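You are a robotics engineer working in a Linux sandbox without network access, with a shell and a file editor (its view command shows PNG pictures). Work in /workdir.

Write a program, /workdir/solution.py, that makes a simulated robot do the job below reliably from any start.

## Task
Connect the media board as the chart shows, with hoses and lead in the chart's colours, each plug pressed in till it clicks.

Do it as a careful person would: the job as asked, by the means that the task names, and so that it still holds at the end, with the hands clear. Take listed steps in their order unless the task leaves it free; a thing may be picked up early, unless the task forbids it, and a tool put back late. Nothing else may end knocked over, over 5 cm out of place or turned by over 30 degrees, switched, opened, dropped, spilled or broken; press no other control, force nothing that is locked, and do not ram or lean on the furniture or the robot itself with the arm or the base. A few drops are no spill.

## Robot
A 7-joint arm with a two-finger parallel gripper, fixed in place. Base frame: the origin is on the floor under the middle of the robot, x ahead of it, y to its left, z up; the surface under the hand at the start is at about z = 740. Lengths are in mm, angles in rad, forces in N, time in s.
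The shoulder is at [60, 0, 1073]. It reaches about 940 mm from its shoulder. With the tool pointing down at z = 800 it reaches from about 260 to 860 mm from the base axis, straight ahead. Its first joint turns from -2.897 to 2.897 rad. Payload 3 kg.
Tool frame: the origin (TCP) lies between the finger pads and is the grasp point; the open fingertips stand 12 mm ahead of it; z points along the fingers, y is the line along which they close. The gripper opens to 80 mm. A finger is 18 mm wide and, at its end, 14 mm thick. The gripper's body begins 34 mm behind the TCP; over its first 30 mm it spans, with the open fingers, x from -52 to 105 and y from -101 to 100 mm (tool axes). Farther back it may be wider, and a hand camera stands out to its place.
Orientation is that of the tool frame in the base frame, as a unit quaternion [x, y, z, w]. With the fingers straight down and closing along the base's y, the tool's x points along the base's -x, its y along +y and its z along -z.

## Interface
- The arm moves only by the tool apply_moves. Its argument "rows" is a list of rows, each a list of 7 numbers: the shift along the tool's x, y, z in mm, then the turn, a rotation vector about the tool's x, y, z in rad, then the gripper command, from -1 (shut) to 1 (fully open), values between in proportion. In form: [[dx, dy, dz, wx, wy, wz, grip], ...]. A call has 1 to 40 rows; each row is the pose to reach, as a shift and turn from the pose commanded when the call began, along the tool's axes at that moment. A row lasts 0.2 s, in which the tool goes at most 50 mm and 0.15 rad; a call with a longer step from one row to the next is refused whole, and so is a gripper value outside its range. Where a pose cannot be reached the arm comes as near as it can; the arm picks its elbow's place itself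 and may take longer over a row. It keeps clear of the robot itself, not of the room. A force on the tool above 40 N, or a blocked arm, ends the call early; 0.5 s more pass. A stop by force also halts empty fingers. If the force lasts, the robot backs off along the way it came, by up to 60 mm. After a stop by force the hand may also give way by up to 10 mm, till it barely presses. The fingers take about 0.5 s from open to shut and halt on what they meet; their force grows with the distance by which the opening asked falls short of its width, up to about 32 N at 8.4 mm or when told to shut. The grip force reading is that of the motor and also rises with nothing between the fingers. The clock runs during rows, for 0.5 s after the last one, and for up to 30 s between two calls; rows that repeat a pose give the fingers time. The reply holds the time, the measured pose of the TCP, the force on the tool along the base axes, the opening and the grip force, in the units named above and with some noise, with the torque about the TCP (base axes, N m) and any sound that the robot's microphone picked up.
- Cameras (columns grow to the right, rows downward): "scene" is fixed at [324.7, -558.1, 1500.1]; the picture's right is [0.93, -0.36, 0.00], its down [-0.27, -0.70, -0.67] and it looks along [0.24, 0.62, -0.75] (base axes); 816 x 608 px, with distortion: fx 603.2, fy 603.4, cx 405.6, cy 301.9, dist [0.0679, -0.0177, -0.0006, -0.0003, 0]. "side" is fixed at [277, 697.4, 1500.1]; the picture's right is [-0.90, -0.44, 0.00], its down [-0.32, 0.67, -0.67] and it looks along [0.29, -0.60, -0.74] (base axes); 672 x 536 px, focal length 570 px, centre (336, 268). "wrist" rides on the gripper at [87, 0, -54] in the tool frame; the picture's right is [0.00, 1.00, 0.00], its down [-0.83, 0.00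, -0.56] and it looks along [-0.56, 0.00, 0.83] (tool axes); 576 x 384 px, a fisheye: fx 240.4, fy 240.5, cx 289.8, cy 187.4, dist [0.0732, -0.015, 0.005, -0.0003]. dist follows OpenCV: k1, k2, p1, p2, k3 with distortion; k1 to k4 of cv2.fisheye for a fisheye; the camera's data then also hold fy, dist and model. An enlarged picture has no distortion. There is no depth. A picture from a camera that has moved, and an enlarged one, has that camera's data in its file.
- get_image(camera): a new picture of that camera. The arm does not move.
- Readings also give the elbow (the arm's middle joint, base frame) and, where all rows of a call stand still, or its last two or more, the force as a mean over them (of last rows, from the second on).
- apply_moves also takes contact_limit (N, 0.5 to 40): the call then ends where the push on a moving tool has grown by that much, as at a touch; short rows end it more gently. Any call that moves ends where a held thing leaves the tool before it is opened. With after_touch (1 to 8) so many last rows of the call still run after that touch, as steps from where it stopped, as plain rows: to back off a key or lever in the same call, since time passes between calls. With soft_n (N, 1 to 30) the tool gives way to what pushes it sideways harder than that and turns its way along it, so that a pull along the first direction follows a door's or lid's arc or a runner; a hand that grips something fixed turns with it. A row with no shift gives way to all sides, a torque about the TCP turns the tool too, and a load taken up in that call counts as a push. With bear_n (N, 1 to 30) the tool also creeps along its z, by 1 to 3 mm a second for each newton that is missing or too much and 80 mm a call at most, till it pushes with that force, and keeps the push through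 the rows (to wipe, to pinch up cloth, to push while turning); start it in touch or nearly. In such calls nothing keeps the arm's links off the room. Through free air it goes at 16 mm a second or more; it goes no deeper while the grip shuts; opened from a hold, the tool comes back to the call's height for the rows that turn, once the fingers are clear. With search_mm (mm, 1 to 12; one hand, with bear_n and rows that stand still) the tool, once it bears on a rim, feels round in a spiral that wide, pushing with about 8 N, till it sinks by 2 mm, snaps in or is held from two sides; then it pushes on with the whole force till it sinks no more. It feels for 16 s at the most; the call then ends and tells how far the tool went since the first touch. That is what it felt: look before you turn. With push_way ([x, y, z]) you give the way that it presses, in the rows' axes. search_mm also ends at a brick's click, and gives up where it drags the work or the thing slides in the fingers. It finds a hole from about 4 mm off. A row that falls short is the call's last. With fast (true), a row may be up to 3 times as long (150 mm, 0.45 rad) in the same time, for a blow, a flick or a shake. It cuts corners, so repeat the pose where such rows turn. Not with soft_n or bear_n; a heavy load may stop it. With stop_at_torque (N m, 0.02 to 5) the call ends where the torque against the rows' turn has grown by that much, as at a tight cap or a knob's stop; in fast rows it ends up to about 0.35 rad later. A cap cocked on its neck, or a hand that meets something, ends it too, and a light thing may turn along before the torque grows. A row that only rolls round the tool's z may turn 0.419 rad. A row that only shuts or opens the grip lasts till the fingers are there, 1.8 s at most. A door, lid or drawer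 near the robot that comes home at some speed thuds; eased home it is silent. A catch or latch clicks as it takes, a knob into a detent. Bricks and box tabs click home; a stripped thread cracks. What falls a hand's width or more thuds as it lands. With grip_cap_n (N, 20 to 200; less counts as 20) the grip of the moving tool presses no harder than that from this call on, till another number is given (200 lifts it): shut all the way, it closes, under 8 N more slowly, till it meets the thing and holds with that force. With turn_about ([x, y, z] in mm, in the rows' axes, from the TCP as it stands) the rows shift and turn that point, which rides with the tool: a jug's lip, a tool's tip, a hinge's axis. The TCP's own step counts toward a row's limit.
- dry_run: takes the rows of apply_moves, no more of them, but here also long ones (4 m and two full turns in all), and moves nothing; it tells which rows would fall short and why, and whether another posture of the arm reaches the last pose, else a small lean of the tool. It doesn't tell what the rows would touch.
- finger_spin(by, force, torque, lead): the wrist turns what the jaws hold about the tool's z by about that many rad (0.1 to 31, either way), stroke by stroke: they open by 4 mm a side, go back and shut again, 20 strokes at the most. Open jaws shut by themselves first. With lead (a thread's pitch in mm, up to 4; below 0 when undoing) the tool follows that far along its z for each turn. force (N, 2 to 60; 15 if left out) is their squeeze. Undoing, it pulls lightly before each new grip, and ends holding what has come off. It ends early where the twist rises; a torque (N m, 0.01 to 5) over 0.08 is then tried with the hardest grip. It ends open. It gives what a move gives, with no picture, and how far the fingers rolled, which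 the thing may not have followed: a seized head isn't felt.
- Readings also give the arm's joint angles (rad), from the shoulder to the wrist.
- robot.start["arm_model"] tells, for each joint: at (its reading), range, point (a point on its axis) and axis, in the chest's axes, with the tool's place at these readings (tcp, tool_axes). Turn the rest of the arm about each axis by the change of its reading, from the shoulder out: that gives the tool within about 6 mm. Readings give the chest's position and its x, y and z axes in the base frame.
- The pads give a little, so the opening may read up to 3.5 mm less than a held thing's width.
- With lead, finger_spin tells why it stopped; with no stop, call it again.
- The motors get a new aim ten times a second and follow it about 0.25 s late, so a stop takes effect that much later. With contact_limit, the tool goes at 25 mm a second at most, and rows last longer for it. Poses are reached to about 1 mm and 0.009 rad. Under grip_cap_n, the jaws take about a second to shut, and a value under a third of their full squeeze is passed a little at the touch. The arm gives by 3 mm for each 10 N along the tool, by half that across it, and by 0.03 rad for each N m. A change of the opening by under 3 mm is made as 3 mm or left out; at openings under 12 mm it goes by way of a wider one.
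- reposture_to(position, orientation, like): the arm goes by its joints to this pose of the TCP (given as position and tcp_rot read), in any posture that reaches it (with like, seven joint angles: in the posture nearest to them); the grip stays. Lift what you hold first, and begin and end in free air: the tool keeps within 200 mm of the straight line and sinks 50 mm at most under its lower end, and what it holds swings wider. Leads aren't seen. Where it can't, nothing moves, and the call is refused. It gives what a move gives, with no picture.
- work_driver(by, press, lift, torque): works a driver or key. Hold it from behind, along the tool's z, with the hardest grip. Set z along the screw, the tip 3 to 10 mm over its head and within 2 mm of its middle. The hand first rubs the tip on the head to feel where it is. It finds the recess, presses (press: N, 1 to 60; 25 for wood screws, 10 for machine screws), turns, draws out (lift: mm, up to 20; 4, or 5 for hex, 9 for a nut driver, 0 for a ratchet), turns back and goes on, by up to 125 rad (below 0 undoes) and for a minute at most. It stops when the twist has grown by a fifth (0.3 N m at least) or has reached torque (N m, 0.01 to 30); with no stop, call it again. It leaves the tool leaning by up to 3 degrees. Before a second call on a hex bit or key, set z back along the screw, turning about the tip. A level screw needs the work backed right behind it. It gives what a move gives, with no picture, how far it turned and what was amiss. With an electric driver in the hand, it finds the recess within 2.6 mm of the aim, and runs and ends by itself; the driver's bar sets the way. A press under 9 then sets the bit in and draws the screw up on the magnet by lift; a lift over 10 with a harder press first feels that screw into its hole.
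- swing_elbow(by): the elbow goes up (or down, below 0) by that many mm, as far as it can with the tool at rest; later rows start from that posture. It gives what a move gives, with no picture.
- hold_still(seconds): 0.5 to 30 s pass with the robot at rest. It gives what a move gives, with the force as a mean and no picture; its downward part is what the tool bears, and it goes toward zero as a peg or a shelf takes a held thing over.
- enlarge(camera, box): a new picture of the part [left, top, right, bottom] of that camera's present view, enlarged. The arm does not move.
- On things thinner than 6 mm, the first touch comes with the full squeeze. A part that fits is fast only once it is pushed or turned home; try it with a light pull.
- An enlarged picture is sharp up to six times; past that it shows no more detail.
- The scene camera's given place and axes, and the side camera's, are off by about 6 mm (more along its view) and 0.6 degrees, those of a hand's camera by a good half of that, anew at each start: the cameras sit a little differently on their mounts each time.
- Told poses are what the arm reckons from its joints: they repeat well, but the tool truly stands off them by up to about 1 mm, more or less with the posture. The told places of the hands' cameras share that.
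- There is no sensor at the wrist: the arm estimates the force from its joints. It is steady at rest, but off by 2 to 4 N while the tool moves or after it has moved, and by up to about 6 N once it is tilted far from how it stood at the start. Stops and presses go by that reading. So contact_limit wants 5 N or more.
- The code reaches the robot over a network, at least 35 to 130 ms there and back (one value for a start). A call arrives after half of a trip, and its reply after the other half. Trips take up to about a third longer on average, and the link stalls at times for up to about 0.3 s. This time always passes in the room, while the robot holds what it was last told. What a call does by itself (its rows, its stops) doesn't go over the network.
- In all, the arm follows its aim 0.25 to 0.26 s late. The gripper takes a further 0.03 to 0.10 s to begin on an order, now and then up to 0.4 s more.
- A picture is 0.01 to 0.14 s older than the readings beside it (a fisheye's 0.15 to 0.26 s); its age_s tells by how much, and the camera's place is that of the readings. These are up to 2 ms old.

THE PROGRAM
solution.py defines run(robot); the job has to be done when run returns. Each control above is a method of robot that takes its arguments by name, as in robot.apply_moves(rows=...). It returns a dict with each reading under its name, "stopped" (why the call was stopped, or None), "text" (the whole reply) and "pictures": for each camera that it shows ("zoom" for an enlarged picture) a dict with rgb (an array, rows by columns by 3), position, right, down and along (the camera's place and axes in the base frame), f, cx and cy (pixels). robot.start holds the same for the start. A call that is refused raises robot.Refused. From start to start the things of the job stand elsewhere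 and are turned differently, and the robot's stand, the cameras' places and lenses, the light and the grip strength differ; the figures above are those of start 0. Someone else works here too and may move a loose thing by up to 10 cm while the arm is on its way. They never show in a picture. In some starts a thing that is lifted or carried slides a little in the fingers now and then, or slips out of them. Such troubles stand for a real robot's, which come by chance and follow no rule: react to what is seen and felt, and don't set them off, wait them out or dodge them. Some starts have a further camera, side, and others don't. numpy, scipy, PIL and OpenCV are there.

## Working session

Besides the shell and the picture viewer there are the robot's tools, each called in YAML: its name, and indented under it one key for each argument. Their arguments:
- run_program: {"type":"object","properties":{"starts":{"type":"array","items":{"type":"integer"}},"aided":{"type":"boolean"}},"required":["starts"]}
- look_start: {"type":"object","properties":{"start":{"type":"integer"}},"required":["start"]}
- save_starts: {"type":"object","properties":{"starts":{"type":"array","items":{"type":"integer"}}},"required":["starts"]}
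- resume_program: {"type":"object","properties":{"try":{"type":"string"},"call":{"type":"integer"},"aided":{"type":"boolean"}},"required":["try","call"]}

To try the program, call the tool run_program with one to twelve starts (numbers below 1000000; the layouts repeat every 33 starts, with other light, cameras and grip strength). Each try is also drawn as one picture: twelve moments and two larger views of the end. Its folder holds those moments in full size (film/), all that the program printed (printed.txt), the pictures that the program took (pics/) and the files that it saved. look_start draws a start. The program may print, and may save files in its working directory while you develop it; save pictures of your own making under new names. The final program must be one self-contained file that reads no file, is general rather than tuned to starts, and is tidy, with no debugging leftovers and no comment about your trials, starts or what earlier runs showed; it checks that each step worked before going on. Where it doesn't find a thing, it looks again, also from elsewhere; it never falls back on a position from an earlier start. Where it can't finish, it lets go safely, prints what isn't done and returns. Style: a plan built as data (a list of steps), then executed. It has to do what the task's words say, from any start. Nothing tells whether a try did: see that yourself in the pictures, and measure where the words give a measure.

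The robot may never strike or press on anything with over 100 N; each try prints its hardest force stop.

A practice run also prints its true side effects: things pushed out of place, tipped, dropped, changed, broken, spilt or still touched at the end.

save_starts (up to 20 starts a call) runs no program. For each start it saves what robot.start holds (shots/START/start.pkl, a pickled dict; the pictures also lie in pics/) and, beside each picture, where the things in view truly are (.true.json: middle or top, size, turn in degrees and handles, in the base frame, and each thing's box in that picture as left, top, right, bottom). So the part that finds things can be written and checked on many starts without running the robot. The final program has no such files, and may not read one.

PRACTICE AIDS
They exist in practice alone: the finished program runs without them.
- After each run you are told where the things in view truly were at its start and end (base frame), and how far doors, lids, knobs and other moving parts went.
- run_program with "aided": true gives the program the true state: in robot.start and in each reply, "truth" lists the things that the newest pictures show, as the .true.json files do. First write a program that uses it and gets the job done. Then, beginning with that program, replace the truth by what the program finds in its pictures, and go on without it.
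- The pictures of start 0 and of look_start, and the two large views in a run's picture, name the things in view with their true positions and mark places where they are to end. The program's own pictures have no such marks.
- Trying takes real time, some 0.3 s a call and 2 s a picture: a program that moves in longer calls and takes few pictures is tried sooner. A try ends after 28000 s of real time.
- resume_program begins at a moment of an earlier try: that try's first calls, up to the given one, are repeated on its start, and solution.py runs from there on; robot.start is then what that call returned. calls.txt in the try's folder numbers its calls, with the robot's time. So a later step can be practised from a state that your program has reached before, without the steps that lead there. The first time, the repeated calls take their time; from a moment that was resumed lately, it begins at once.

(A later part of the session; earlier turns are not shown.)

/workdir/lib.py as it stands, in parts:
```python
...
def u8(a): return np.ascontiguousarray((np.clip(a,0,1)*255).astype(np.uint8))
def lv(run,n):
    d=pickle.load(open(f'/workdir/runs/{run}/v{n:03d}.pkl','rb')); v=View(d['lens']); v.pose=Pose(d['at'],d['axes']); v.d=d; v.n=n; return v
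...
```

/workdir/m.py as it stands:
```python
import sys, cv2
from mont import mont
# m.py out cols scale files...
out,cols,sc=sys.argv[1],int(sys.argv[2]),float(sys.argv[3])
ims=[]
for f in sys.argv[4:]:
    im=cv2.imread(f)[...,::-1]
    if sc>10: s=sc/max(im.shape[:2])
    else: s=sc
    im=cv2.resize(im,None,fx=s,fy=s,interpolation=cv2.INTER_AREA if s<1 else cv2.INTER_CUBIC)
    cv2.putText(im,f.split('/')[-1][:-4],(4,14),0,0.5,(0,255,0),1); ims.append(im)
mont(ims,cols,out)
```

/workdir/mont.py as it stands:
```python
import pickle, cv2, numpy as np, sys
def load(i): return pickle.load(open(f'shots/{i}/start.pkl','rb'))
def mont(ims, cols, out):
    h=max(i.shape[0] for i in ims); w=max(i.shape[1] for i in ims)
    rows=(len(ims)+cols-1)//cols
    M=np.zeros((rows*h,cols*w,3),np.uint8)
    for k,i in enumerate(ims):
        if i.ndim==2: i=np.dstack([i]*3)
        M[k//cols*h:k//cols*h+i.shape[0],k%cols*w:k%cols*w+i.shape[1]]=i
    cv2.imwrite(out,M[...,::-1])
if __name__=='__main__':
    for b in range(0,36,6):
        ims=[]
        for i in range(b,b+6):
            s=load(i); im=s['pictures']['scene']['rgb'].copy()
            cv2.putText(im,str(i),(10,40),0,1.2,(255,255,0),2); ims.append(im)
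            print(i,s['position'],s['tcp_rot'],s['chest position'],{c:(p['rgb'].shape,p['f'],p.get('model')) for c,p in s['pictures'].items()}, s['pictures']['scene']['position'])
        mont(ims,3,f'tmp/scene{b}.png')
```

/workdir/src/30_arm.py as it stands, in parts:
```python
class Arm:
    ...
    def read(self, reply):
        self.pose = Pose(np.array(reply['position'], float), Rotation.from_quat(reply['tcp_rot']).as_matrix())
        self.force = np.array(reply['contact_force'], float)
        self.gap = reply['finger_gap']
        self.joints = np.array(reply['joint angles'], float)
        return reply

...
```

```bash
cd /workdir && cat src/40_board.py src/50_plugs.py; cat sm.py lg.sh; cat t13.py
```

```text
# ---------------------------------------------------------------- finding the board

def socket_points():
    return np.array([(x, y, SOCKET_TOP) for x, y in SOCKETS.values()])


def spot_board(view):
    """The board's rough frame, from its orange block and blue plate, and how well these fit (0..1)."""
    plan = grid(np.arange(200, 1100, 4), np.arange(-800, 800, 4), [BENCH_HEIGHT + BLOCK_TOP - 8])[:, :, 0]
    orange, blue = likeness(view.rgb, 'orange'), likeness(view.rgb, 'blue')
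    mask = ((view.sample(plan, orange) > 0.5) & view.shows(plan)).astype(np.uint8)
    _, _, stats, middles = cv2.connectedComponentsWithStats(cv2.morphologyEx(mask, cv2.MORPH_OPEN, np.ones((4, 4))))
    across = np.linspace(-68, 68, 7)
    patches = [(orange, grid(across, np.linspace(-245, -164, 5), [BLOCK_TOP])),
               (blue, grid(across * 1.1, [-140, -120, -100, 100, 120, 140], [PLATE_TOP])),
               (1 - np.maximum(orange, blue), grid(across, np.linspace(164, 245, 5), [BLOCK_TOP])),
               (1 - np.maximum(orange, blue), grid([-90], np.linspace(-250, 250, 15), [0]))]

    def fits(guesses):
        spins = Rotation.from_euler('z', guesses[:, 2], degrees=True).as_matrix()
        origins = np.column_stack([guesses[:, :2], np.full(len(guesses), BENCH_HEIGHT)])
        total = 1.0
        for image, patch in patches:
            points = patch.reshape(-1, 3) @ spins.transpose(0, 2, 1) + origins[:, None]
            total = total * (view.sample(points, image) * view.shows(points)).mean(1)
        return total

    best, frame = 0.0, None
    for area, (column, row) in zip(stats[1:, 4], middles[1:]):
        if not 250 < area < 2000:
            continue
        block = plan[int(row), int(column)]
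        guesses = np.array([[*(block + 205 * toward(yaw + 90))[:2], yaw] for yaw in range(-180, 180, 3)])
        for step in (8, 3):
            steps = np.arange(-3, 4) * step
            guesses = guesses[fits(guesses).argmax()] + grid(steps, steps, steps / 5).reshape(-1, 3)
        scores = fits(guesses)
        if scores.max() > best:
            x, y, yaw = guesses[scores >= 0.98 * scores.max()].mean(0)
            best, frame = scores.max(), Pose(np.array([x, y, BENCH_HEIGHT]), turn(UP, yaw))
    return best, frame


def ring_centres(view, frame):
    """Points at the height of the sockets' mouths where the view shows a bore inside a rim."""
    cell = 0.33
    plan = frame.outer(grid(np.arange(-105, 105, cell), np.arange(-230, 230, cell), [SOCKET_TOP])[:, :, 0])
    grey = cv2.GaussianBlur(view.sample(plan).mean(2), (0, 0), 0.8)
    slope = cv2.Sobel(grey, cv2.CV_32F, 0, 1) + 1j * cv2.Sobel(grey, cv2.CV_32F, 1, 0)
    edges = slope ** 2 / (np.abs(slope) ** 2 + 0.1 ** 2)
    span = np.arange(-31, 32) * cell
    offset = span[:, None] + 1j * span[None] + 1e-9

    def circle(radius):
        weight = np.exp(-0.5 * ((np.abs(offset) - radius) / 0.35) ** 2)
        kernel = weight / weight.sum() * (offset / np.abs(offset)) ** 2
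        return (cv2.filter2D(edges.real.astype(np.float32), -1, kernel.real)
                + cv2.filter2D(edges.imag.astype(np.float32), -1, kernel.imag))

    score = (circle(8.7) + np.maximum(circle(4.3), circle(3.3))) * view.shows(plan, 20)
    return plan[(score > 0.7) & (score >= cv2.dilate(score, np.ones((41, 41))))]


def name_rings(rings, frame):
    """Matches ring centres to the pattern of the sockets: a list of (socket number, centre)."""
    best = []
    seen = frame.inner(rings)
    for yaw in sorted(np.arange(-6, 6.1, 0.75), key=abs):
        offsets = seen[None] - (socket_points() @ turn(UP, yaw).T)[:, None]
        for shift in offsets[norm(offsets) < 35]:
            pairs = np.argwhere(norm(offsets - shift) < 3.0)
            if len(pairs) > max(len(best), 3):
                best = pairs
    return [(socket, rings[ring]) for socket, ring in best]


def adjust_board(sightings, frame):
    """Fits the wrist camera's mount and the board's frame to (view, socket number, pixel) sightings."""
    def unpack(x):
        return Pose(x[:3], Rotation.from_rotvec(x[3:6], degrees=True).as_matrix()), frame @ Pose(x[6:9], turn(UP, x[9]))

    def misfits(x):
        mount, board = unpack(x)
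        sockets = board.outer(socket_points())
        for view, _, _ in sightings:
            view.pose = view.told @ mount
        pixels = [view.project(sockets[socket]) - pixel for view, socket, pixel in sightings]
        return np.concatenate([*pixels, x[:3] / 6, x[3:6] / 0.7, np.full(4, x[8] / 0.7)])

    fit = least_squares(misfits, np.zeros(10), loss='soft_l1')
    return *unpack(fit.x), np.median(np.abs(fit.fun[:2 * len(sightings)]))


# ---------------------------------------------------------------- finding plugs and hoses

# A plug along its axis, from the middle of its body: collar end, body, tip end.
COLLAR_END, BODY_HALF, TIP_END = -22.0, 12.0, 25.3
BODY_RADIUS = 7.55
HOSE_LENGTH = 256.0
HOSE_RADII, LEAD_RADII = (3.9, 4.5, 3.0), (2.9, 4.0, 2.2)


@dataclass
class Plug:
    """The middle of a plug's body, its axis toward the tip, and how well it fits the pictures (0..1)."""
    at: np.ndarray
    axis: np.ndarray
    fit: float = 1.0

    @property
    def tip(self):
        return self.at + TIP_END * self.axis

    @property
    def collar(self):
        return self.at + COLLAR_END * self.axis


def directions(count):
    """Unit vectors spread evenly over the sphere."""
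    z = 1 - (2 * np.arange(count) + 1) / count
    angle = np.arange(count) * np.pi * (3 - np.sqrt(5))
    return np.column_stack([np.sqrt(1 - z * z) * np.cos(angle), np.sqrt(1 - z * z) * np.sin(angle), z])


def contrast(one, other, half):
    """The difference of two samples' colours, from 0 to 1; it is 0.5 where they are half apart."""
    apart = norm(one[..., :3] - other[..., :3])
    return apart / (apart + half)


def climb(merit, plug, slacks, last_slack):
    """The plug of the highest merit(at, axis, slack) near this one, by a random search that narrows down."""
    random = np.random.default_rng(0)
    mean, cover = np.concatenate([plug.at, 18 * plug.axis]), (1.25 * slacks[0]) ** 2 * np.eye(6)
    for slack in slacks:
        tries = random.multivariate_normal(mean, cover, 160)
        tries[:, 3:] = 18 * unit(tries[:, 3:])
        best = tries[np.argsort(-merit(tries[:, :3], tries[:, 3:] / 18, slack))[:16]]
        cover = 0.3 * cover + 0.7 * (best - mean).T @ (best - mean) / len(best)
        mean = best.mean(0)
    at, axis = mean[None, :3], unit(mean[None, 3:])
    return Plug(at[0], axis[0], float(merit(at, axis, last_slack)[0]))


class Sight:
    """What some views tell about the plugs and hoses of one colour."""
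    BODY, TIP, COLLAR, HOSE = range(4)

    def __init__(self, views, colour):
        self.views = views
        lead = colour == 'black'
        self.radii = tip, collar, hose = LEAD_RADII if lead else HOSE_RADII
        colours = (colour, 'steel', colour, colour) if lead else (colour, 'brass', 'steel', colour)
        self.layers = []
        for view in views:
            rgb = cv2.GaussianBlur(view.balanced(), (0, 0), 0.6)
            looks = {name: likeness(rgb, name) for name in set(colours)}
            self.layers.append(np.dstack([np.sqrt(rgb + 0.02), *(looks[name] for name in colours)]).astype(np.float32))
        # Points of the outline: part, place along and across the axis, radius of the rim they lie on, outward normal.
        half = ([(self.BODY, along, BODY_RADIUS, 0, 0, 1) for along in (-9, -3, 3, 9)]
                + [(self.BODY, end * BODY_HALF, 6, 4.8, end, 0) for end in (-1, 1)]
                + [(self.TIP, along, tip, 0, 0, 1) for along in (17, 21.5)]
                + [(self.TIP, TIP_END, 0.8, tip - 1.6, 1, 0)]
                + [(self.COLLAR, -19.5, collar, 0, 0, 1)]
                + [(self.HOSE, along, hose, 0, 0, 1) for along in (-27, -33)])
        outline = np.array(half, float)
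        self.outline = np.vstack([outline, outline * [1, 1, -1, 1, 1, -1]])

    def score(self, at, axis, slack, near=None):
        """How well plugs with these middles and axes fit the views, with outlines allowed to be slack mm off."""
        part, along, across, rim, out_along, out_across = self.outline.T
        part = part.astype(int)
        share = (part[:, None] == np.arange(4)) / np.maximum(np.bincount(part, minlength=4), 1)
        total, weights = np.full(len(at), 0.1), 0.2
        for view, layers in zip(self.views, self.layers):
            seen = view.shows(at if near is None else near, 12)
            if not seen.any():
                continue
            ray = unit(at - view.pose.at)[:, None]
            away = np.sum(axis[:, None] * ray, -1)
            side = unit(np.cross(axis[:, None], ray))
            ahead = np.cross(ray, side)
            edge = (at[:, None] + along[:, None] * axis[:, None] + across[:, None] * side
                    + (out_along * rim * np.abs(away))[..., None] * ahead)
            out = out_along[:, None] * ahead + out_across[:, None] * side
            sharp = contrast(view.sample(edge - slack * out, layers), view.sample(edge + slack * out, layers), 0.12)
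            core = view.sample(edge - 2 * out, layers)[:, np.arange(len(part)), 3 + part]
            beyond = (np.abs(along) - BODY_HALF) * np.sqrt(1.0001 - away ** 2) - 6 * away * np.sign(along)
            hidden = np.maximum(ramp(beyond, 1, -1) * (part != self.BODY), ~view.shows(edge))
            sharp, core = sharp + hidden * (0.35 - sharp), core + hidden * (0.55 - core)
            fit = np.prod(((0.1 + sharp @ share) * (0.15 + 0.85 * core @ share)) ** [0.45, 0.25, 0.15, 0.15], axis=1)
            total, weights = total + seen * np.sqrt(fit), weights + seen
        return (total / weights) ** 2

    def refine(self, plug, penalty):
        """The best fitting plug near this one; penalty(at, axis) is taken off the fit."""
        def merit(at, axis, slack):
            return self.score(at, axis, slack, plug.at) - penalty(at, axis)
        return climb(merit, plug, np.geomspace(2.0, 0.5, 12), 1.2)

    def held(self, expected):
        """The plug between the fingers; the one view and the plugs are in the tool frame."""
        view, layers = self.views[0], self.layers[0]
        tip, collar, _ = self.radii
        # Edges clear of the fingers: part, place along, across and toward the camera, outward normal, weight.
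        half = np.array([(self.TIP, along, tip, 0, 0, 1, 1) for along in (14, 16, 18, 20, 22)]
                        + [(self.BODY, along, BODY_RADIUS, 0.5, 0, 1, 0.7) for along in (6, 8, 10)]
                        + [(self.COLLAR, along, collar, 0, 0, 1, 0.7) for along in (-15, -17, -19)]
                        + [(self.TIP, TIP_END, 1, 1, 1, 0, 3), (self.BODY, BODY_HALF, 5.5, 4, 1, 0, 1.5),
                           (self.BODY, BODY_HALF, 1.5, 6, 1, 0, 1.5), (self.BODY, -BODY_HALF, 2, 6.7, -1, 0, 3)])
        part, along, across, near, out_along, out_across, weight = np.vstack([half, half * [1, 1, -1, 1, 1, -1, 1]]).T

        def merit(at, axis, slack):
            front = unit(np.cross([0, 1, 0], axis))
            axes = np.stack([axis, np.cross(axis, front), front], 1)
            edge = at[:, None] + np.column_stack([along, across, near]) @ axes
            out = np.column_stack([out_along, out_across, 0 * near]) @ axes
            sharp = sum(contrast(view.sample(edge - reach * out, layers), view.sample(edge + reach * out, layers), 0.15)
                        for reach in (slack, slack / 2)) / 2
            core = view.sample(edge - 1.5 * out, layers)[:, np.arange(len(part)), 3 + part.astype(int)]
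            return ((sharp * (0.6 + 0.4 * core)) @ weight / weight.sum()
                    - 0.05 * np.maximum(0, np.abs(at[:, 1]) - 1) - 0.5 * np.maximum(0, np.abs(axis[:, 1]) - 0.03)
                    - 0.001 * norm(at - expected.at) - 0.03 * norm(axis - expected.axis))

        shifts = grid(np.arange(-9, 10), [0], np.arange(-9, 10), np.arange(-42, 43, 6)).reshape(-1, 4)
        at = expected.at + shifts[:, :3]
        axis = Rotation.from_euler('y', shifts[:, 3], degrees=True).apply(expected.axis)
        best = merit(at, axis, 1.2).argmax()
        return max((climb(merit, start, np.geomspace(1.0, 0.16, 16), 0.3) for start in (expected, Plug(at[best], axis[best]))),
                   key=lambda plug: plug.fit)

    def volume(self, points):
        """For a 3D array of points: how much each looks like each part, and like the inside of a body."""
        flat = points.reshape(len(points), -1, 3)
        parts, solid, count = 0.0, 1.0, 1e-3
        for view, layers in zip(self.views, self.layers):
            seen = view.shows(flat)
            if seen.any():
                size = max(1, int(6 * view.lens['f'] / np.median(view.pose.inner(flat[seen])[:, 2])))
                body = cv2.blur(layers[..., 3], (size, size))
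                thick = cv2.erode(body, cv2.getStructuringElement(cv2.MORPH_ELLIPSE, (size, size)))
                values = view.sample(flat, np.dstack([layers[..., 3:], thick]))
                parts, count = parts + values[..., :4] * seen[..., None], count + seen
                solid = solid * np.where(seen, 0.1 + 0.9 * values[..., 4], 1.0)
        if np.isscalar(count):
            raise Trouble('the place is in none of the pictures')
        return (parts / count[..., None]).reshape(-1, 4), (solid ** (1 / np.maximum(count, 1)) * (count > 0.5)).ravel()

    def plugs(self, frame, low, high, penalty, most=8):
        """The plugs with their middles in a box of the frame, best first."""
        cell, border = 3.0, 33.0
        points = grid(*(np.arange(a - border, b + border + cell, cell) for a, b in zip(low, high)))
        parts, solid = self.volume(frame.outer(points))
        strides = np.array([points.shape[1] * points.shape[2], points.shape[2], 1])
        points = points.reshape(-1, 3)
        seeds = np.flatnonzero((solid > 0.6) & np.all((points >= low) & (points <= high), axis=1))
        if not len(seeds):
            return []
        axes = directions(300)
        rough = np.ones((len(seeds), len(axes)), np.float32)
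        for part, along in ((self.BODY, -8), (self.BODY, 8), (self.TIP, 20), (self.COLLAR, -18), (self.HOSE, -29)):
            rough *= 0.1 + parts[:, part][seeds[:, None] + np.rint(axes * along / cell).astype(int) @ strides]
        picked = np.flatnonzero(rough > 0.25)
        if not len(picked):
            return []
        seed, way = np.unravel_index(picked[np.argsort(-rough.ravel()[picked])[:20000]], rough.shape)
        at, axis = frame.outer(points[seeds[seed]]), axes[way] @ frame.axes.T
        scores = self.score(at, axis, 2.5) - penalty(at, axis)
        found = []
        while len(found) < most and scores.max() > 0.3:
            best = scores.argmax()
            found.append(self.refine(Plug(at[best], axis[best]), penalty))
            scores[(norm(at - at[best]) < 14) & (axis @ axis[best] > 0)] = 0
        found.sort(key=lambda plug: -plug.fit)
        return [plug for n, plug in enumerate(found) if all(norm(plug.at - other.at) > 12 for other in found[:n])]
import sys,glob,re
for d in sorted(sum((glob.glob('/workdir/runs/%s*'%a) for a in sys.argv[1:]),[])):
    try: L=open(d+'/log.txt').read().split('\n')
    except Exception: print(d,'no log'); continue
    done=[l for l in L if 'DONE' in l]; print('==',d.split('/')[-1],L[0][:40],'done',len(done),done[-1] if done else '')
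    n=0; ck=[]; un=0
    for l in L:
        if 'DONE' in l: n+=1
        m=re.search(r'held v\d+ fit (\S+) tip along (\S+) n (\S+) y (\S+) pitch (\S+)',l); k=re.search(r'near (\S+) (\S+)',l)
        if ' check ' in l: ck.append('/'.join(l.split()[-2:])); continue
        if 'unreachable' in l: un+=1; continue
        if un: print('  [%d] unreachable x%d'%(n,un)); un=0
        if l.startswith('    ') and '!!' not in l: continue
        if ('TROUBLE' in l or '!!' in l or 'Error' in l or re.search('press (2[3-9])',l) or 'NOTE' in l or (m and (float(m[1])<.58 or abs(float(m[2]))>2 or abs(float(m[3]))>2.5 or abs(float(m[5]))>5)) or (k and (float(k[1])<.55 or float(k[2])>45))): print('  [%d]'%n,l[:150])
    print('  check',*ck)
#!/bin/sh
cut -c1-200 /workdir/runs/$1/log.txt | grep -v "press 7\|press 18\|^  *File\|^    \|^$\|During hand\|Traceback"
from lib import *
import multiprocessing as mp
LK=Linkage(load(0))
def truth(n):
    H={}
    for f in glob.glob(f'shots/{n}/pics/*.true.json'):
        T=json.load(open(f))['things']
        for t in T:
            H[(t['name'],*t.get('centre',t.get('top',[0])))]=t
    return list(H.values())
def layout(n):
    T=truth(n); b=[t for t in T if 'media board' in t['name'] and 'chart' not in t['name']]
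    P=[]
    for t in T:
        if t['name'].endswith('plug') and ('hose' in t['name'] or 'lead' in t['name']):
            c=np.array(t['centre']); col=t['name'].split()[0]; col=col if col in COLOURS else 'black'
            hs=[np.array(h['centre']) for h in T if 'corners' in h and h['name'].startswith(col) and not h['name'].endswith('plug')]
            h=min(hs,key=lambda h:abs(norm(h-c)-149)); P.append((col,Plug(c,unit((c-h)*[1,1,0]))))
    f=spot_board(View(load(n)['pictures']['scene']))[1]; c=np.array([round((f.at[0]-45)/50)*50+45,round((f.at[1]-40)/50)*50+40,740.]); R=np.random.default_rng(n)
    for col,x in (('yellow',R.uniform(-220,-150)),('black',R.uniform(-120,-100))):
        m=c+[x,R.uniform(-240,-160),7.5]; d=toward(R.uniform(86,94))
        P+=[(col,Plug(m+s*150*d,s*d)) for s in (1,-1)]
    return c,P
def q_at(p):
    az=azimuth(p); s=upright(p*[.87,.87,0]+985*UP,az); return s,LK.follow(LK.rest,[LK.tool,s])[-1]
def ev(n):
    c,PL=layout(n); txt='%2d %s'%(n,c[:2]); B=Board(Pose(c,np.eye(3))); none=np.zeros((0,3))
    for step in PLAN:
        if step.mate: cur=B.hoses[step.mate]; P=[Plug(cur[-1]+22*unit(cur[-1]-cur[-2]),unit(cur[-1]-cur[-2]))]
        else: P=[p for col,p in PL if col==step.colour and (col=='black' or (B.frame.inner(p.at-150*p.axis)[1]>40)==(SOCKETS[step.socket][1]>0))]
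        o=[]
        for p in P:
            G=grasps(B,step,p,none)
            if not G: o.append((-9,'nograsp')); continue
            g=G[0]; s,q=q_at(p.at); r=[]
            for k,seat in enumerate(seats(B,step,g.held,step.heading)[:3]):
                w=(second_way if step.mate else first_way)(B,step,g,seat)+[seat]
                q1=LK.follow(q,[*route(B,s,above(g.pose,70)),g.pose]); Q=np.vstack([q1,LK.follow(q1[-1],[g.pose,*w])])
                M=np.minimum(Q-LK.low,LK.high-Q); i,j=np.unravel_index(M.argmin(),M.shape)
                r.append((min(M.min(),.15)-.001*k,'h%d c%d s%d m%.2f j%d@%d/%d'%(heading_and_lean(g.pose)[0],g.cost,k,M.min(),j+1,i-len(q1),len(Q)-len(q1))))
                if M.min()>.15: break
            o.append(max(r))
        if not o or max(o)[0]<.15: txt+='\n     %-12s '%step.socket+' | '.join(x[1] for x in o)
        B.seated[step.socket]=1
        if step.mate: B.hoses[step.mate]=bow(B.plug_in(step.mate),B.plug_in(step.socket))
        else: tail=toward(step.tail-6); B.hoses[step.socket]=bow(B.plug_in(step.socket),Plug(B.mouth(step.socket)+200*tail-32*UP,unit(tail-UP)))
    return txt
if __name__=='__main__':
    for r in mp.Pool(2).imap(ev,[int(a) for a in sys.argv[1:]] or range(33)): print(r)
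```

```bash
cd /workdir && grep -n -B14 -A12 'force' runs/025_start2/log.txt | cut -c1-260 | head -60; ls runs/025_start2 | grep -v pkl
```

```text
166-459.8  press 22 0 0 [  0.6   1.2 -13.5] [ 0.1 -0.5 -0.1] [-10.9   0.   20.5] 13.9 ['heard: snap']
167-463.4 DONE filter out wall 577 call 347
168-466.4 unwind [-0.8  0.   0.7  2.3 -0.   0.8  0.2]
169-468.4 unwound [-0.5  0.   0.3  2.3 -0.   0.8  0.2]
170-470.5  plugs red [69, 70] 0.69 [-231.5 -321.     9. ] -105 -3
171-470.5 costs [8, 10, 13, 13, 14, 14]
172-470.5 plan [-0.5  0.9  0.7  1.8  0.4  0.1 -1.3]
173-475.6  plugs red [69, 70, 71] 0.72 [-230.9 -321.4    7.5] -107 1
174-475.6 near 0.69 8 74 40
175-479.3  down err [-0.   0.1  0.1] [ 1.1  2.  -0.2] [] [-0.3  0.7  0.1  2.  -1.2  1.1 -0.5]
176-493.5  held v72 fit 0.64 tip along -0.6 n -0.9 y 0.0 pitch -0.8 gap 13.8 [-0.5  0.9  0.7  1.8  0.3  0.1 -1.2]
177-493.5 seat 43 [0. 0.] [5.8 5.5] 5.0
178-497.4  press 7 0 0 [ 0.4  0.9 -4. ] [-0.  -0.4 -0.2] [-0.3  1.6  5.4] 13.8 []
179-499.0  press 18 0 0 [ 0.3  0.9 -9.5] [-0.  -0.7 -0.3] [-3.4  1.1 17.6] 13.8 []
180:   !! 500.0 apply_moves stopped in row 2: the force on the tool passed its limit at 40 N (the readings are from after the stop); the commanded pose is now the measured one ['heard: snap', 'stops so far: 1, the hardest at 40 N', 'stopped in row 2: the force
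181:500.0  press 22 0 0 [  0.2   0.9 -13.6] [-0.2 -0.6 -0.4] [-1.5 -1.   2. ] 13.9 ['heard: snap', 'stops so far: 1, the hardest at 40 N', 'stopped in row 2: the force on the tool passed its limit at 40 N (the readings are from after the stop); the commanded p
182-503.2 DONE switch in wall 621 call 373
183-508.4  plugs yellow [73, 74] 0.66 [-166.7 -480.8    8.9] -84 -4 | 0.65 [-164.7 -183.6    5.9] 87 -1
184-508.4 costs [8, 11, 14, 14, 15, 15]
185-508.4 plan [-0.6  0.9  0.5  1.6  0.6  0.6 -1.7]
186-514.4  plugs yellow [73, 74, 75] 0.69 [-165.2 -481.9    6.7] -86 -2
187-514.4 near 0.72 8 95 40
188-518.4  down err [ 0.  -0.4  0. ] [0.4 1.1 0.4] ['stops so far: 1, the hardest at 40 N'] [-0.4  0.8  0.   1.8 -1.6  0.8 -0.7]
189-533.6  held v76 fit 0.62 tip along -2.1 n -0.5 y 0.0 pitch -0.5 gap 13.9 [-0.6  0.9  0.5  1.6  0.5  0.5 -1.7]
190-533.6 seat 58 [ 0. -0.] [ 4.8 15.9] 33.0
191-537.3  press 7 0 0 [ 0.7  0.7 -3.9] [-0.1  0.1  0.2] [-1.5  0.7  4.7] 13.9 ['stops so far: 1, the hardest at 40 N']
192-538.9  press 18 0 0 [ 0.8  0.5 -9.2] [-0.2 -0.2  0.1] [-4.6  2.  16.1] 13.9 ['stops so far: 1, the hardest at 40 N']
193-540.1  press 22 0 0 [  0.5   0.9 -13.8] [-0.  -0.3 -0. ] [-4.7  2.4 16. ] 13.9 ['heard: snap', 'stops so far: 1, the hardest at 40 N']
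calls.txt
crops.png
film
film.png
log.txt
pics
printed.txt
s01.png
s02.png
s03.png
s04.png
s05.png
s06.png
s07.png
s08.png
s09.png
s10.png
s11.png
s12.png
s13.png
s14.png
solution.py
t01.png
t02.png
```

```bash
cd /workdir && cat > sm.py <<'EOF'
import sys,glob,re
for d in sorted(sum((glob.glob('/workdir/runs/%s*'%a) for a in sys.argv[1:]),[])):
    try: L=open(d+'/log.txt').read().split('\n')
    except Exception: print(d,'no log'); continue
    done=[l for l in L if 'DONE' in l]; print('==',d.split('/')[-1],L[0][:40],'done',len(done),done[-1] if done else '')
    n=0; ck=[]; un=0; bang=0
    for l in L:
        if 'DONE' in l: n+=1; bang=0
        m=re.search(r'held v\d+ fit (\S+) tip along (\S+) n (\S+) y (\S+) pitch (\S+)',l); k=re.search(r'near (\S+) (\S+)',l)
        if ' check ' in l: ck.append('/'.join(l.split()[-2:])); continue
        if 'unreachable' in l: un+=1; continue
        if un>2: print('  [%d] unreachable x%d'%(n,un))
        un=0
        if l.startswith('    ') and '!!' not in l: continue
        if '!!' in l:
            bang+=1
            if bang>3: continue
        if ('TROUBLE' in l or '!!' in l or 'Error' in l or re.search('press (2[4-9])',l) or 'NOTE' in l or (m and (float(m[1])<.55 or abs(float(m[2]))>3 or abs(float(m[3]))>5 or abs(float(m[5]))>9)) or (k and (float(k[1])<.55 or float(k[2])>45))): print('  [%d]'%n,l[:170])
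    print('  check',*ck)
EOF
./lg.sh 025_start1 | head -24 | cut -c1-190; echo ...; ./lg.sh 025_start1 | grep -n -A40 "DONE supply gas" | cut -c1-250 | head -42
```

```text
 22.0 board [694.9 140.5 740.4] [-0.8 -2.1  1.7]
 27.8  plugs blue [7, 8] 0.67 [-138.5  357.1    6.7] 86 -1
 27.8 costs [13, 16, 19, 19, 20, 21]
 27.8  unreachable way 0.12 30 leeway -4.03
 27.8  unreachable way 0.12 30 leeway -4.05
 27.8  unreachable way 0.12 30 leeway -4.03
 27.8  unreachable way 0.12 30 leeway -4.03
 32.9 unwind [ 0.6 -0.4 -0.6  2.6 -0.3  0.8  0. ]
 34.9 unwound [-0.1 -0.3  0.1  2.7  0.1  0.8 -0.3]
 34.9  plugs blue [9, 10] 0.69 [-269.2 -106.3    7.3] 94 3 | 0.65 [-152.    59.3    9.7] -92 0 | 0.46 [-158.6   51.8   20.2] -44 -50 | 0.46 [-272.2 -103.1   20.1] 73 -50
 34.9 costs [12, 15, 18, 18, 19, 19]
 34.9 plan [-0.2  0.8  0.5  1.8  1.   0.2 -1.7]
 39.9  plugs blue [9, 10, 11] 0.72 [-268.9 -106.4    6.5] 95 3
 39.9 near 0.7 12 -85 40
 43.5  down err [-0.7  0.4  0.2] [-5.5  0.5 -0.4] [] [-0.2  0.5 -0.   2.5  1.1  0.9  0.2]
 61.5  held v12 fit 0.61 tip along -0.6 n -0.0 y 0.0 pitch 0.3 gap 13.9 [-0.2  0.8  0.5  1.8  1.   0.2 -1.7]
 61.5 seat 53 [-0.  0.] [5.9 5.6] inf
 67.6  press 22 0 0 [ -0.5  -0.6 -14.3] [-0.1 -0.9 -0.3] [-7.7 -2.1 16.3] 13.9 ['heard: snap']
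 70.9 DONE filter in wall 76 call 51
 75.4  plugs blue [13, 14] 0.69 [-151.1   61.     7.3] -92 2 | 0.68 [-113.9  162.5   21.2] 154 -46 | 0.41 [-107.2  173.     5.8] -165 3 | 0.37 [-33.8  74.2  37.6] -145 2
 75.4 costs [21, 21, 21, 21, 22, 22]
 75.4 plan [ 0.8  0.9 -0.5  1.7 -0.7  0.3  1.5]
 78.7  plugs blue [13, 14, 15] 0.70 [-113.4  162.7   21. ] 152 -48
 78.7 near 0.67 21 -16 40
...
108:312.1 DONE supply gas wall 383 call 239
109-315.2 unwind [ 2.2  0.3 -2.4  2.6  0.3  0.8 -0.1]
110-320.2 unwound [-0.3 -0.2  0.1  2.6  0.   0.8  0.2]
111-322.3  plugs blue [47, 48] 
112-322.3 costs []
113-326.8  plugs blue [49, 50] 0.66 [-150.3   61.3    7.1] -92 1 | 0.31 [-84.3  74.1  22.2] -60 -3 | 0.30 [-83.6  25.9  19. ] -63 -6 | 0.29 [-85.8  -2.7  21.3] -56 -12
114-326.8 costs [8, 12, 14, 14, 17, 20]
115-326.8 plan [-0.1  0.7 -0.   1.7  1.1  0.8 -2.1]
116-332.0  plugs blue [49, 50, 51] 0.69 [-151.1   61.     8.2] -92 0
117-332.0 near 0.65 8 87 40
118-   !! 334.6 apply_moves stopped in row 4: the force on the tool changed by as much as was asked; the commanded pose now lies on the row's line, as far along as the tool got ["stopped in row 4: the for
119-334.6 TROUBLE torch cold the hand was stopped on its way 23.4
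120-343.1  plugs blue [52, 53] 
121-343.1 costs []
122-347.6  plugs blue [54, 55] 0.65 [-150.4   61.4    7.3] -93 0 | 0.30 [-24.  -78.4  20. ] 149 -17 | 0.29 [-83.3   9.4  18.6] -63 -5
123-347.6 costs [48, 52, 54, 54, 57, 60]
124-352.5  plugs blue [56, 57] 0.67 [-138.6  357.6    7.1] 86 -1
125-352.5 costs [13, 16, 19, 19, 20, 21]
126-352.5  unreachable way 0.12 30 leeway -3.88
127-352.5  unreachable way 0.12 30 leeway -3.88
128-352.5  unreachable way 0.12 30 leeway -3.88
129-352.5  unreachable way 0.12 30 leeway -3.88
130-352.5 plan [ 0.7  1.3 -1.3  1.7  2.   1.6  4.2]
131-359.6  plugs blue [56, 57, 58] 0.70 [-139.2  356.4    8.3] 87 -1
132-359.6 near 0.69 13 -93 40
133-363.4  down err [-0.1  0.4 -0.4] [-5.3  1.7 -0.1] [] [-0.   1.1  0.9  1.8  0.9  0.   1.1]
134-   !! 369.8 apply_moves None ['out of reach, approached as far as the arm can: row 20 (row 20: joint 7 at its end (1 is at the shoulder); short by 10.0 mm and 0.07 rad)']
135-   !! 370.6 apply_moves None ['out of reach, approached as far as the arm can: row 1 (row 1: joint 7 at its end (1 is at the shoulder); short by 16.0 mm and 0.105 rad)']
136-   !! 371.3 apply_moves None ['out of reach, approached as far as the arm can: row 1 (row 1: joint 7 at its end (1 is at the shoulder); short by 7.0 mm and 0.07 rad)']
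137-   !! 373.9 apply_moves None ['out of reach, approached as far as the arm can: row 6 (row 6: joint 5, 6 at its end (1 is at the shoulder); short by 7.0 mm and 0.052 rad)']
138-   !! 374.8 apply_moves None ['out of reach, approached as far as the arm can: row 1 (row 1: joint 5, 6 at its end (1 is at the shoulder); short by 11.0 mm and 0.087 rad)']
139-   !! 375.6 apply_moves None ['out of reach, approached as far as the arm can: row 1 (row 1: joint 5, 6 at its end (1 is at the shoulder); short by 9.0 mm and 0.087 rad)']
140-   !! 376.3 apply_moves None ['out of reach, approached as far as the arm can: row 1 (row 1: joint 5, 6 at its end (1 is at the shoulder); short by 8.0 mm and 0.07 rad)']
141-   !! 377.1 apply_moves None ['out of reach, approached as far as the arm can: row 1 (row 1: joint 5, 6 at its end (1 is at the shoulder); short by 14.0 mm and 0.122 rad)']
142-   !! 377.9 apply_moves None ['out of reach, approached as far as the arm can: row 1 (row 1: joint 5, 6 at its end (1 is at the shoulder); short by 13.0 mm and 0.122 rad)']
143-   !! 378.6 apply_moves None ['out of reach, approached as far as the arm can: row 1 (row 1: joint 5, 6 at its end (1 is at the shoulder); short by 13.0 mm and 0.105 rad)']
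144-   !! 379.4 apply_moves None ['out of reach, approached as far as the arm can: row 1 (row 1: joint 5, 6 at its end (1 is at the shoulder); short by 12.0 mm and 0.105 rad)']
145-   !! 380.2 apply_moves None ['out of reach, approached as far as the arm can: row 1 (row 1: joint 5, 6 at its end (1 is at the shoulder); short by 11.0 mm and 0.105 rad)']
146-380.2 TROUBLE torch cold the arm could not reach 14.1
147-   !! 381.1 apply_moves None ['out of reach, approached as far as the arm can: row 1 (row 1: joint 5, 6 at its end (1 is at the shoulder); short by 13.0 mm and 0.122 rad)']
148-   !! 381.8 apply_moves None ['out of reach, approached as far as the arm can: row 1 (row 1: joint 5, 6 at its end (1 is at the shoulder); short by 7.0 mm and 0.087 rad)']
```

```bash
cd /workdir && python3 m.py tmp/a.png 2 800 runs/025_start1/t01.png runs/025_start1/t02.png; cat lib.py | head -40; python3 - <<'EOF'
import pickle
s=pickle.load(open('/workdir/runs/025_start1/start.pkl','rb'))
print(s['arm_model'])
EOF
```

```text
import glob,pickle,time,sys,json
exec(compile(''.join(open(f).read() for f in sorted(glob.glob('/workdir/src/*.py'))),'all','exec'))
from mont import mont,load
np.set_printoptions(suppress=True,precision=2,linewidth=160)
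def u8(a): return np.ascontiguousarray((np.clip(a,0,1)*255).astype(np.uint8))
def lv(run,n):
    d=pickle.load(open(f'/workdir/runs/{run}/v{n:03d}.pkl','rb')); v=View(d['lens']); v.pose=Pose(d['at'],d['axes']); v.d=d; v.n=n; return v
def lb(run):
    a,R,s=pickle.load(open(f'/workdir/runs/{run}/board.pkl','rb')); return Pose(a,R)
def crop(v,p,r=42,size=220,lead=False,txt=''):
    ray=unit(p.at-v.pose.at); a=unit(np.cross(v.pose.axes[:,1],ray)); b=np.cross(ray,a); g=np.linspace(-r,r,size)
    im=u8(v.sample(p.at+g[None,:,None]*a+g[:,None,None]*b))
    s=unit(np.cross(p.axis,ray)); m=np.cross(p.axis,s); t,c,h=LEAD_RADII if lead else HOSE_RADII
    def px(X):
        d=X-v.pose.at; d=d/(d@ray)[:,None]*norm(p.at-v.pose.at); return ((np.c_[d@a,d@b]+r)/(2*r)*(size-1)*16).astype(np.int32)
    for t0,t1,R in [(-36,COLLAR_END,h),(COLLAR_END,-BODY_HALF,c),(-BODY_HALF,BODY_HALF,BODY_RADIUS),(BODY_HALF,TIP_END,t)]:
        for sg in (-1,1): cv2.polylines(im,[px(np.array([p.at+k*p.axis+sg*R*s for k in (t0,t1)]))],False,(0,255,0),1,cv2.LINE_AA,4)
    an=np.linspace(0,6.283,20)[:,None]
    for k,R in [(-BODY_HALF,BODY_RADIUS),(BODY_HALF,BODY_RADIUS),(TIP_END,t-1.6)]: cv2.polylines(im,[px(p.at+k*p.axis+R*(np.cos(an)*s+np.sin(an)*m))],False,(0,255,0),1,cv2.LINE_AA,4)
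    cv2.putText(im,txt or '%.2f v%d'%(p.fit,getattr(v,'n',-1)),(2,12),0,.45,(255,0,255),1); return im
{'at': [0.77266, -0.1302, 0.02461, 2.24851, 0.00454, 1.02503, 0.79465], 'range': [[-2.86234, 2.86234], [-1.72788, 1.72788], [-2.86234, 2.86234], [0.10472, 3.03687], [-2.86234, 2.86234], [-0.57596, 3.12414], [-3.64774, 2.07694]], 'point': [[60.0, 0.0, 0.0], [60.0, 0.0, 0.0], [30.6, -28.6, 313.3], [87.8, 29.9, 324.0], [347.2, 294.9, 194.6], [347.2, 294.9, 194.6], [408.6, 357.6, 87.4]], 'axis': [[0.0, 0.0, 1.0], [-0.6981, 0.716, 0.0], [-0.093, -0.0906, 0.9915], [-0.7153, 0.6988, -0.0032], [0.5978, 0.6096, -0.5206], [-0.7137, 0.7005, 0.0006], [-0.0016, -0.0008, -1.0]], 'slides': [False, False, False, False, False, False, False], 'tcp': [408.5, 357.5, -12.6], 'tool_axes': [[-1.0, -0.0001, 0.0016], [-0.0001, 1.0, -0.0008], [-0.0016, -0.0008, -1.0]]}
```

View /workdir/tmp/a.png

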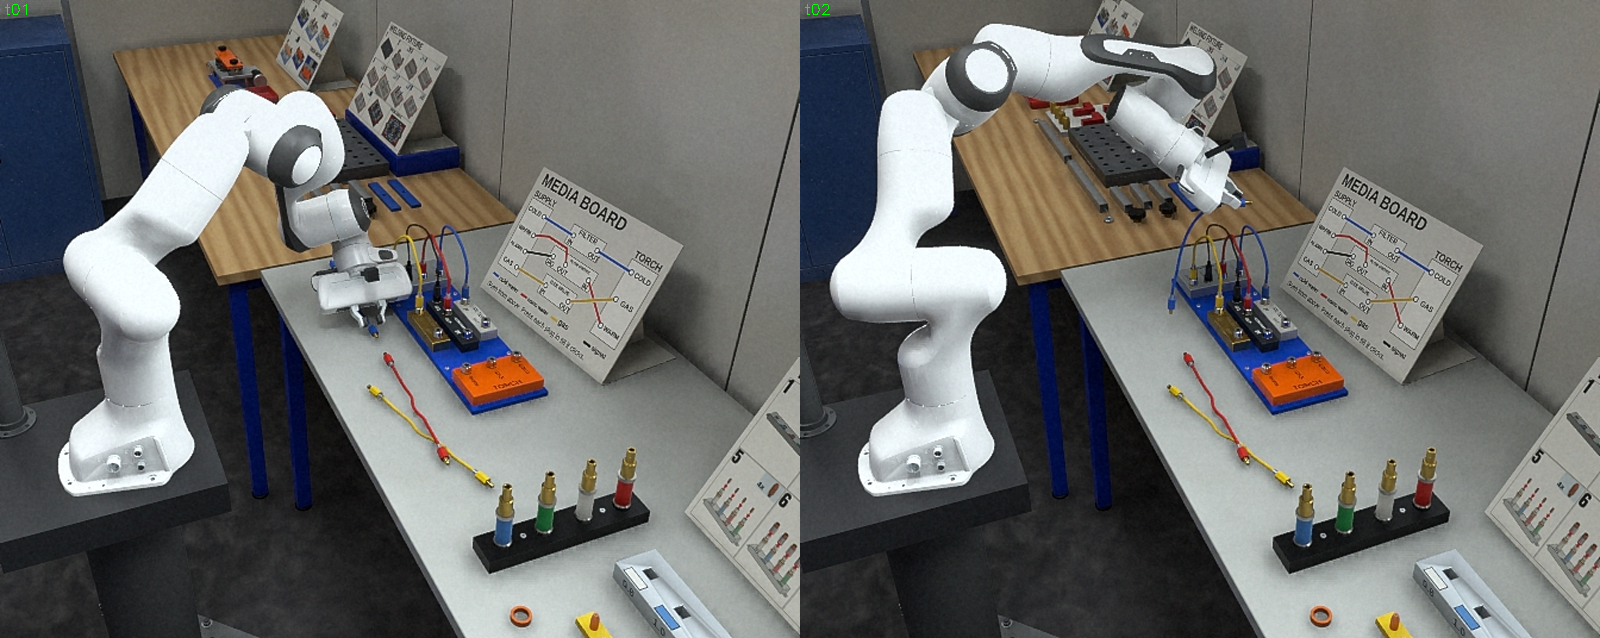

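```bash
cd /workdir && grep -n "334\.\|333\.\|335\." runs/025_start1/calls.txt | cut -c1-400; grep -n "!!" runs/025_start11/log.txt | cut -c1-300 | head; grep -n -B6 -A12 "TROUBLE" runs/025_start11/log.txt | cut -c1-200 | head -40; ls runs/025_start1/pics | head -5; ls runs/025_start1/pics | wc -l
```

```text
254:254 333.2 s apply_moves
255:255 334.6 s apply_moves
256:256 334.7 s get_image
257:257 335.5 s apply_moves
120:   !! 323.6 apply_moves stopped in row 4: the force on the tool changed by as much as was asked; the commanded pose now lies on the row's line, as far along as the tool got ["stopped in row 4: the force on the tool changed by as much as was asked; the commanded pose now lies on the row's line, a
174:   !! 466.1 apply_moves stopped in row 3: the force on the tool changed by as much as was asked; the commanded pose now lies on the row's line, as far along as the tool got ["stopped in row 3: the force on the tool changed by as much as was asked; the commanded pose now lies on the row's line, a
115-315.9  plugs blue [42, 43] 0.71 [-252.5 -363.6    8.6] -87 0
116-315.9 costs [15, 16, 20, 28, 29, 31]
117-315.9 plan [-0.3  1.   0.2  1.3  0.8  0.8 -1.8]
118-320.8  plugs blue [42, 43, 44] 0.72 [-251.9 -363.2    8.2] -87 2
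119-320.8 near 0.69 15 90 43
120-   !! 323.6 apply_moves stopped in row 4: the force on the tool changed by as much as was asked; the commanded pose now lies on the row's line, as far along as the tool got ["stopped in row 4: the
121:323.6 TROUBLE torch cold the hand was stopped on its way 22.8
122-329.4 unwind [ 0.3  0.  -0.8  2.3  0.   0.8 -0.2]
123-331.4 unwound [ 0.3  0.  -0.8  2.3  0.   0.8 -0.2]
124-333.4  plugs blue [45, 46] 0.71 [-252.3 -363.5    7.8] -87 2
125-333.4 costs [56, 61, 64, 68, 95, 97]
126-337.8  plugs blue [47, 48] 0.72 [-265.5  -67.9    9. ] 91 -3 | 0.31 [-26.3 -78.6  22. ] 149 -21
127-337.8 costs [12, 15, 18, 18, 19, 19]
128-337.8 plan [-0.4  1.   0.4  1.3  0.5  0.7 -1.7]
129-343.1  plugs blue [47, 48, 49] 0.74 [-265.7  -67.3    9. ] 92 -2
130-343.1 near 0.69 12 -88 40
131-346.6  down err [-0.5  0.   0.4] [ 0.8 -1.2  0.7] [] [ 0.3  0.6 -0.3  2.2  1.4  1.1  0.4]
132-364.1  held v50 fit 0.66 tip along -0.0 n 0.9 y -0.4 pitch 1.1 gap 13.9 [-0.3  1.   0.4  1.3  0.6  0.7 -1.7]
133-364.1 seat 63 [0. 0.] [7.1 9.9] 171.0
000_scene.json
000_scene.png
000_side.json
000_side.png
000_wrist.json
152
```

```bash
cd /workdir && python3 - <<'EOF'
from lib import *
ims=[u8(lv('025_start1',n).rgb) for n in (49,51)]
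ims=[cv2.resize(i,(600,600)) for i in ims]
t=cv2.imread('runs/025_start1/t01.png')[...,::-1]
ims.append(cv2.resize(np.ascontiguousarray(t[180:400,280:500]),(600,600),interpolation=cv2.INTER_CUBIC))
cv2.imwrite('tmp/a.png',np.hstack(ims)[...,::-1])
EOF
```

```text
(no output)
```

View /workdir/tmp/a.png

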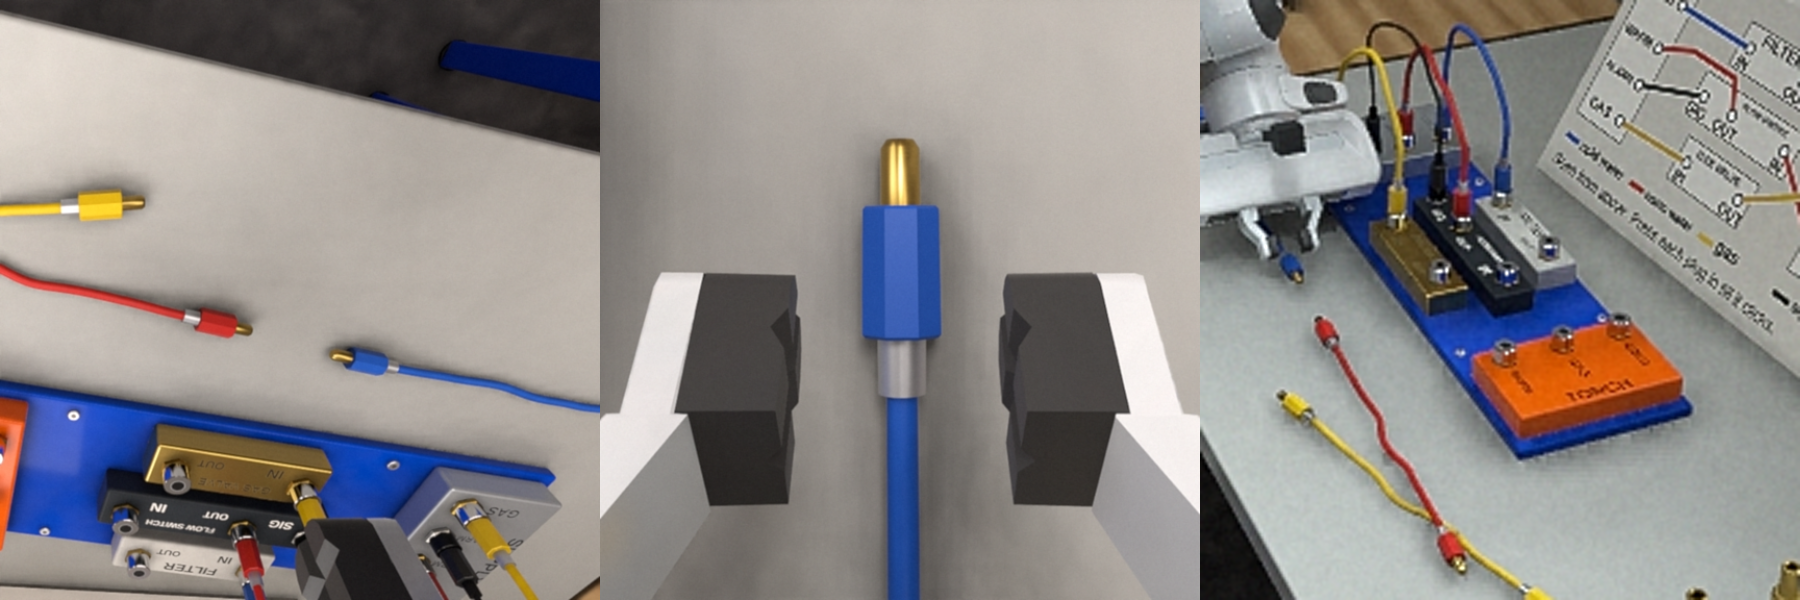

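```bash
cd /workdir && ./lg.sh 025_start24 | head -12 | cut -c1-190; echo ...; ./lg.sh 025_start24 | grep -A70 "DONE supply gas" | grep -v '!!' | cut -c1-200 | head -44;  grep -n -B5 -A3 "TROUBLE" runs/025_start11/log.txt | cut -c1-160 | tail -10
```

```text
 21.4 board [745.1 191.9 740.2] [-0.5  0.2  0.5]
 27.3  plugs blue [7, 8] 0.66 [-101.2  320.7    6.3] 81 -2
 27.3 costs [31, 60]
 27.3  unreachable approach 0.12 8 leeway 0.02
 32.0  plugs blue [9, 10] 0.71 [-247.5  -51.6    6.9] 90 0 | 0.67 [-139.7   26.4    6.6] -96 -1 | 0.34 [-24.3 -78.9  20.7] 151 -18 | 0.31 [-83.6  74.7  21.2] -62 -2
 32.0 costs [12, 15, 18, 18, 19, 19]
 32.0 plan [-0.2  1.   0.6  1.6  0.3  0.2 -1.1]
 37.2  plugs blue [9, 10, 11] 0.75 [-247.6  -51.6    7.1] 90 0
 37.2 near 0.71 12 -90 40
 40.9  down err [ 0.9 -0.3  0.4] [-0.4 -0.1  1.1] [] [ 0.2  0.5 -0.1  2.3  1.4  0.9  0.3]
 59.0  held v12 fit 0.70 tip along -0.2 n -1.1 y 0.9 pitch -2.6 gap 13.8 [-0.2  0.9  0.6  1.6  0.3  0.2 -1.2]
 59.0 seat 53 [-0. -0.] [5.8 2.2] inf
...
369.2 DONE supply gas wall 481 call 300
372.3 unwind [ 1.2 -0.5 -1.2  2.5 -0.6  0.9  0.6]
375.2 unwound [-0.1 -0.1  0.   2.5  0.   0.8  0.2]
377.2  plugs blue [55, 56] 
377.2 costs []
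382.0  plugs blue [57, 58] 0.67 [-139.    26.     5.9] -96 -1 | 0.34 [-24.6 -78.8  20.9] 149 -19 | 0.31 [-82.2  73.2  18.9] -66 0 | 0.29 [-81.1  39.1  16.1] -69 -1
382.0 costs []
387.0  plugs blue [59, 60] 0.67 [-100.4  321.7    5.5] 81 -1
387.0 costs [30, 33]
387.0  unreachable way 0.12 30 leeway -4.07
387.0  unreachable way 0.12 30 leeway -4.07
387.0  unreachable way 0.12 30 leeway -4.07
387.0 plan [ 0.5  1.1 -0.9  1.5  1.7  1.3  4.2]
394.1  plugs blue [59, 60, 61] 0.63 [-99.9 321.3   5.4] 82 0
394.1 near 0.52 30 -96 46
397.9  down err [-0.3 -0.1  2.5] [-2.8 -1.7  6.5] [] [0.2 1.1 0.6 1.5 0.6 0.1 1.4]
413.1 TROUBLE torch cold the arm could not reach 14.1
427.4 unwind [ 1.7  0.6 -1.8  2.4  0.7  1.  -0.3]
431.2 unwound [-0.1 -0.1  0.1  2.5  0.   0.8  0.2]
433.3  plugs blue [62, 63] 
433.3 costs []
438.0  plugs blue [64, 65] 0.67 [-145.    27.     7.1] -98 0 | 0.34 [-24.2 -78.8  20.9] 148 -19 | 0.32 [-83.7  74.4  21.2] -62 -2 | 0.31 [-86.5 -44.2  22.7] -53 -14
438.0 costs []
442.8  plugs blue [66, 67] 0.66 [-100.8  321.2    5.7] 81 -2
442.8 costs [92, 95]
442.8 plan [ 0.5  1.1 -0.9  1.5  1.7  1.3  4.2]
449.1  plugs blue [66, 67, 68] 0.64 [-99.9 320.7   5.2] 82 0
449.1 near 0.59 92 -96 46
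452.7  down err [-0.  -0.   2.7] [3.9 0.6 5.9] [] [0.2 1.1 0.6 1.5 0.6 0.1 1.4]
466.5 TROUBLE torch cold the arm could not reach 13.8
480.9 unwind [ 1.7  0.6 -1.8  2.4  0.7  1.  -0.3]
484.7 unwound [-0.1 -0.1  0.1  2.5  0.   0.8  0.2]
486.8  plugs blue [69, 70] 
486.8 costs []
491.5  plugs blue [71, 72] 0.68 [-146.4   28.2    6.8] -98 -1 | 0.35 [-23.2 -79.2  20.4] 148 -18 | 0.32 [-81.3  75.   19.8] -68 1 | 0.30 [-86.1  36.1  22. ] -55 -14
491.5 costs []
496.3  plugs blue [73, 74] 0.67 [-101.1  322.3    6.6] 81 -2
496.3 costs [110, 113]
496.3 plan [-0.8  1.   0.8  1.6  0.2  0.5 -1.6]
505.6  plugs blue [73, 74, 75] 0.64 [-100.   320.9    5.6] 83 2
505.6 near 0.69 110 -96 46
509.4  down err [-0.2 -0.1  3.9] [-0.9 -0.3  8. ] [] [-0.1  1.5  1.   1.4 -1.1  0.3 -3.6]
528.4  held v76 fit 0.68 tip along -0.8 n 0.2 y 0.3 pitch 0.0 gap 13.8 [-0.8  1.1  0.9  1.6 -0.1  0.5 -1.4]
116-315.9 costs [15, 16, 20, 28, 29, 31]
117-315.9 plan [-0.3  1.   0.2  1.3  0.8  0.8 -1.8]
118-320.8  plugs blue [42, 43, 44] 0.72 [-251.9 -363.2    8.2] -87 2
119-320.8 near 0.69 15 90 43
120-   !! 323.6 apply_moves stopped in row 4: the force on the tool changed by as much as was asked; the commanded pose now lies on the row's line, as far along
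121:323.6 TROUBLE torch cold the hand was stopped on its way 22.8
122-329.4 unwind [ 0.3  0.  -0.8  2.3  0.   0.8 -0.2]
123-331.4 unwound [ 0.3  0.  -0.8  2.3  0.   0.8 -0.2]
124-333.4  plugs blue [45, 46] 0.71 [-252.3 -363.5    7.8] -87 2
```

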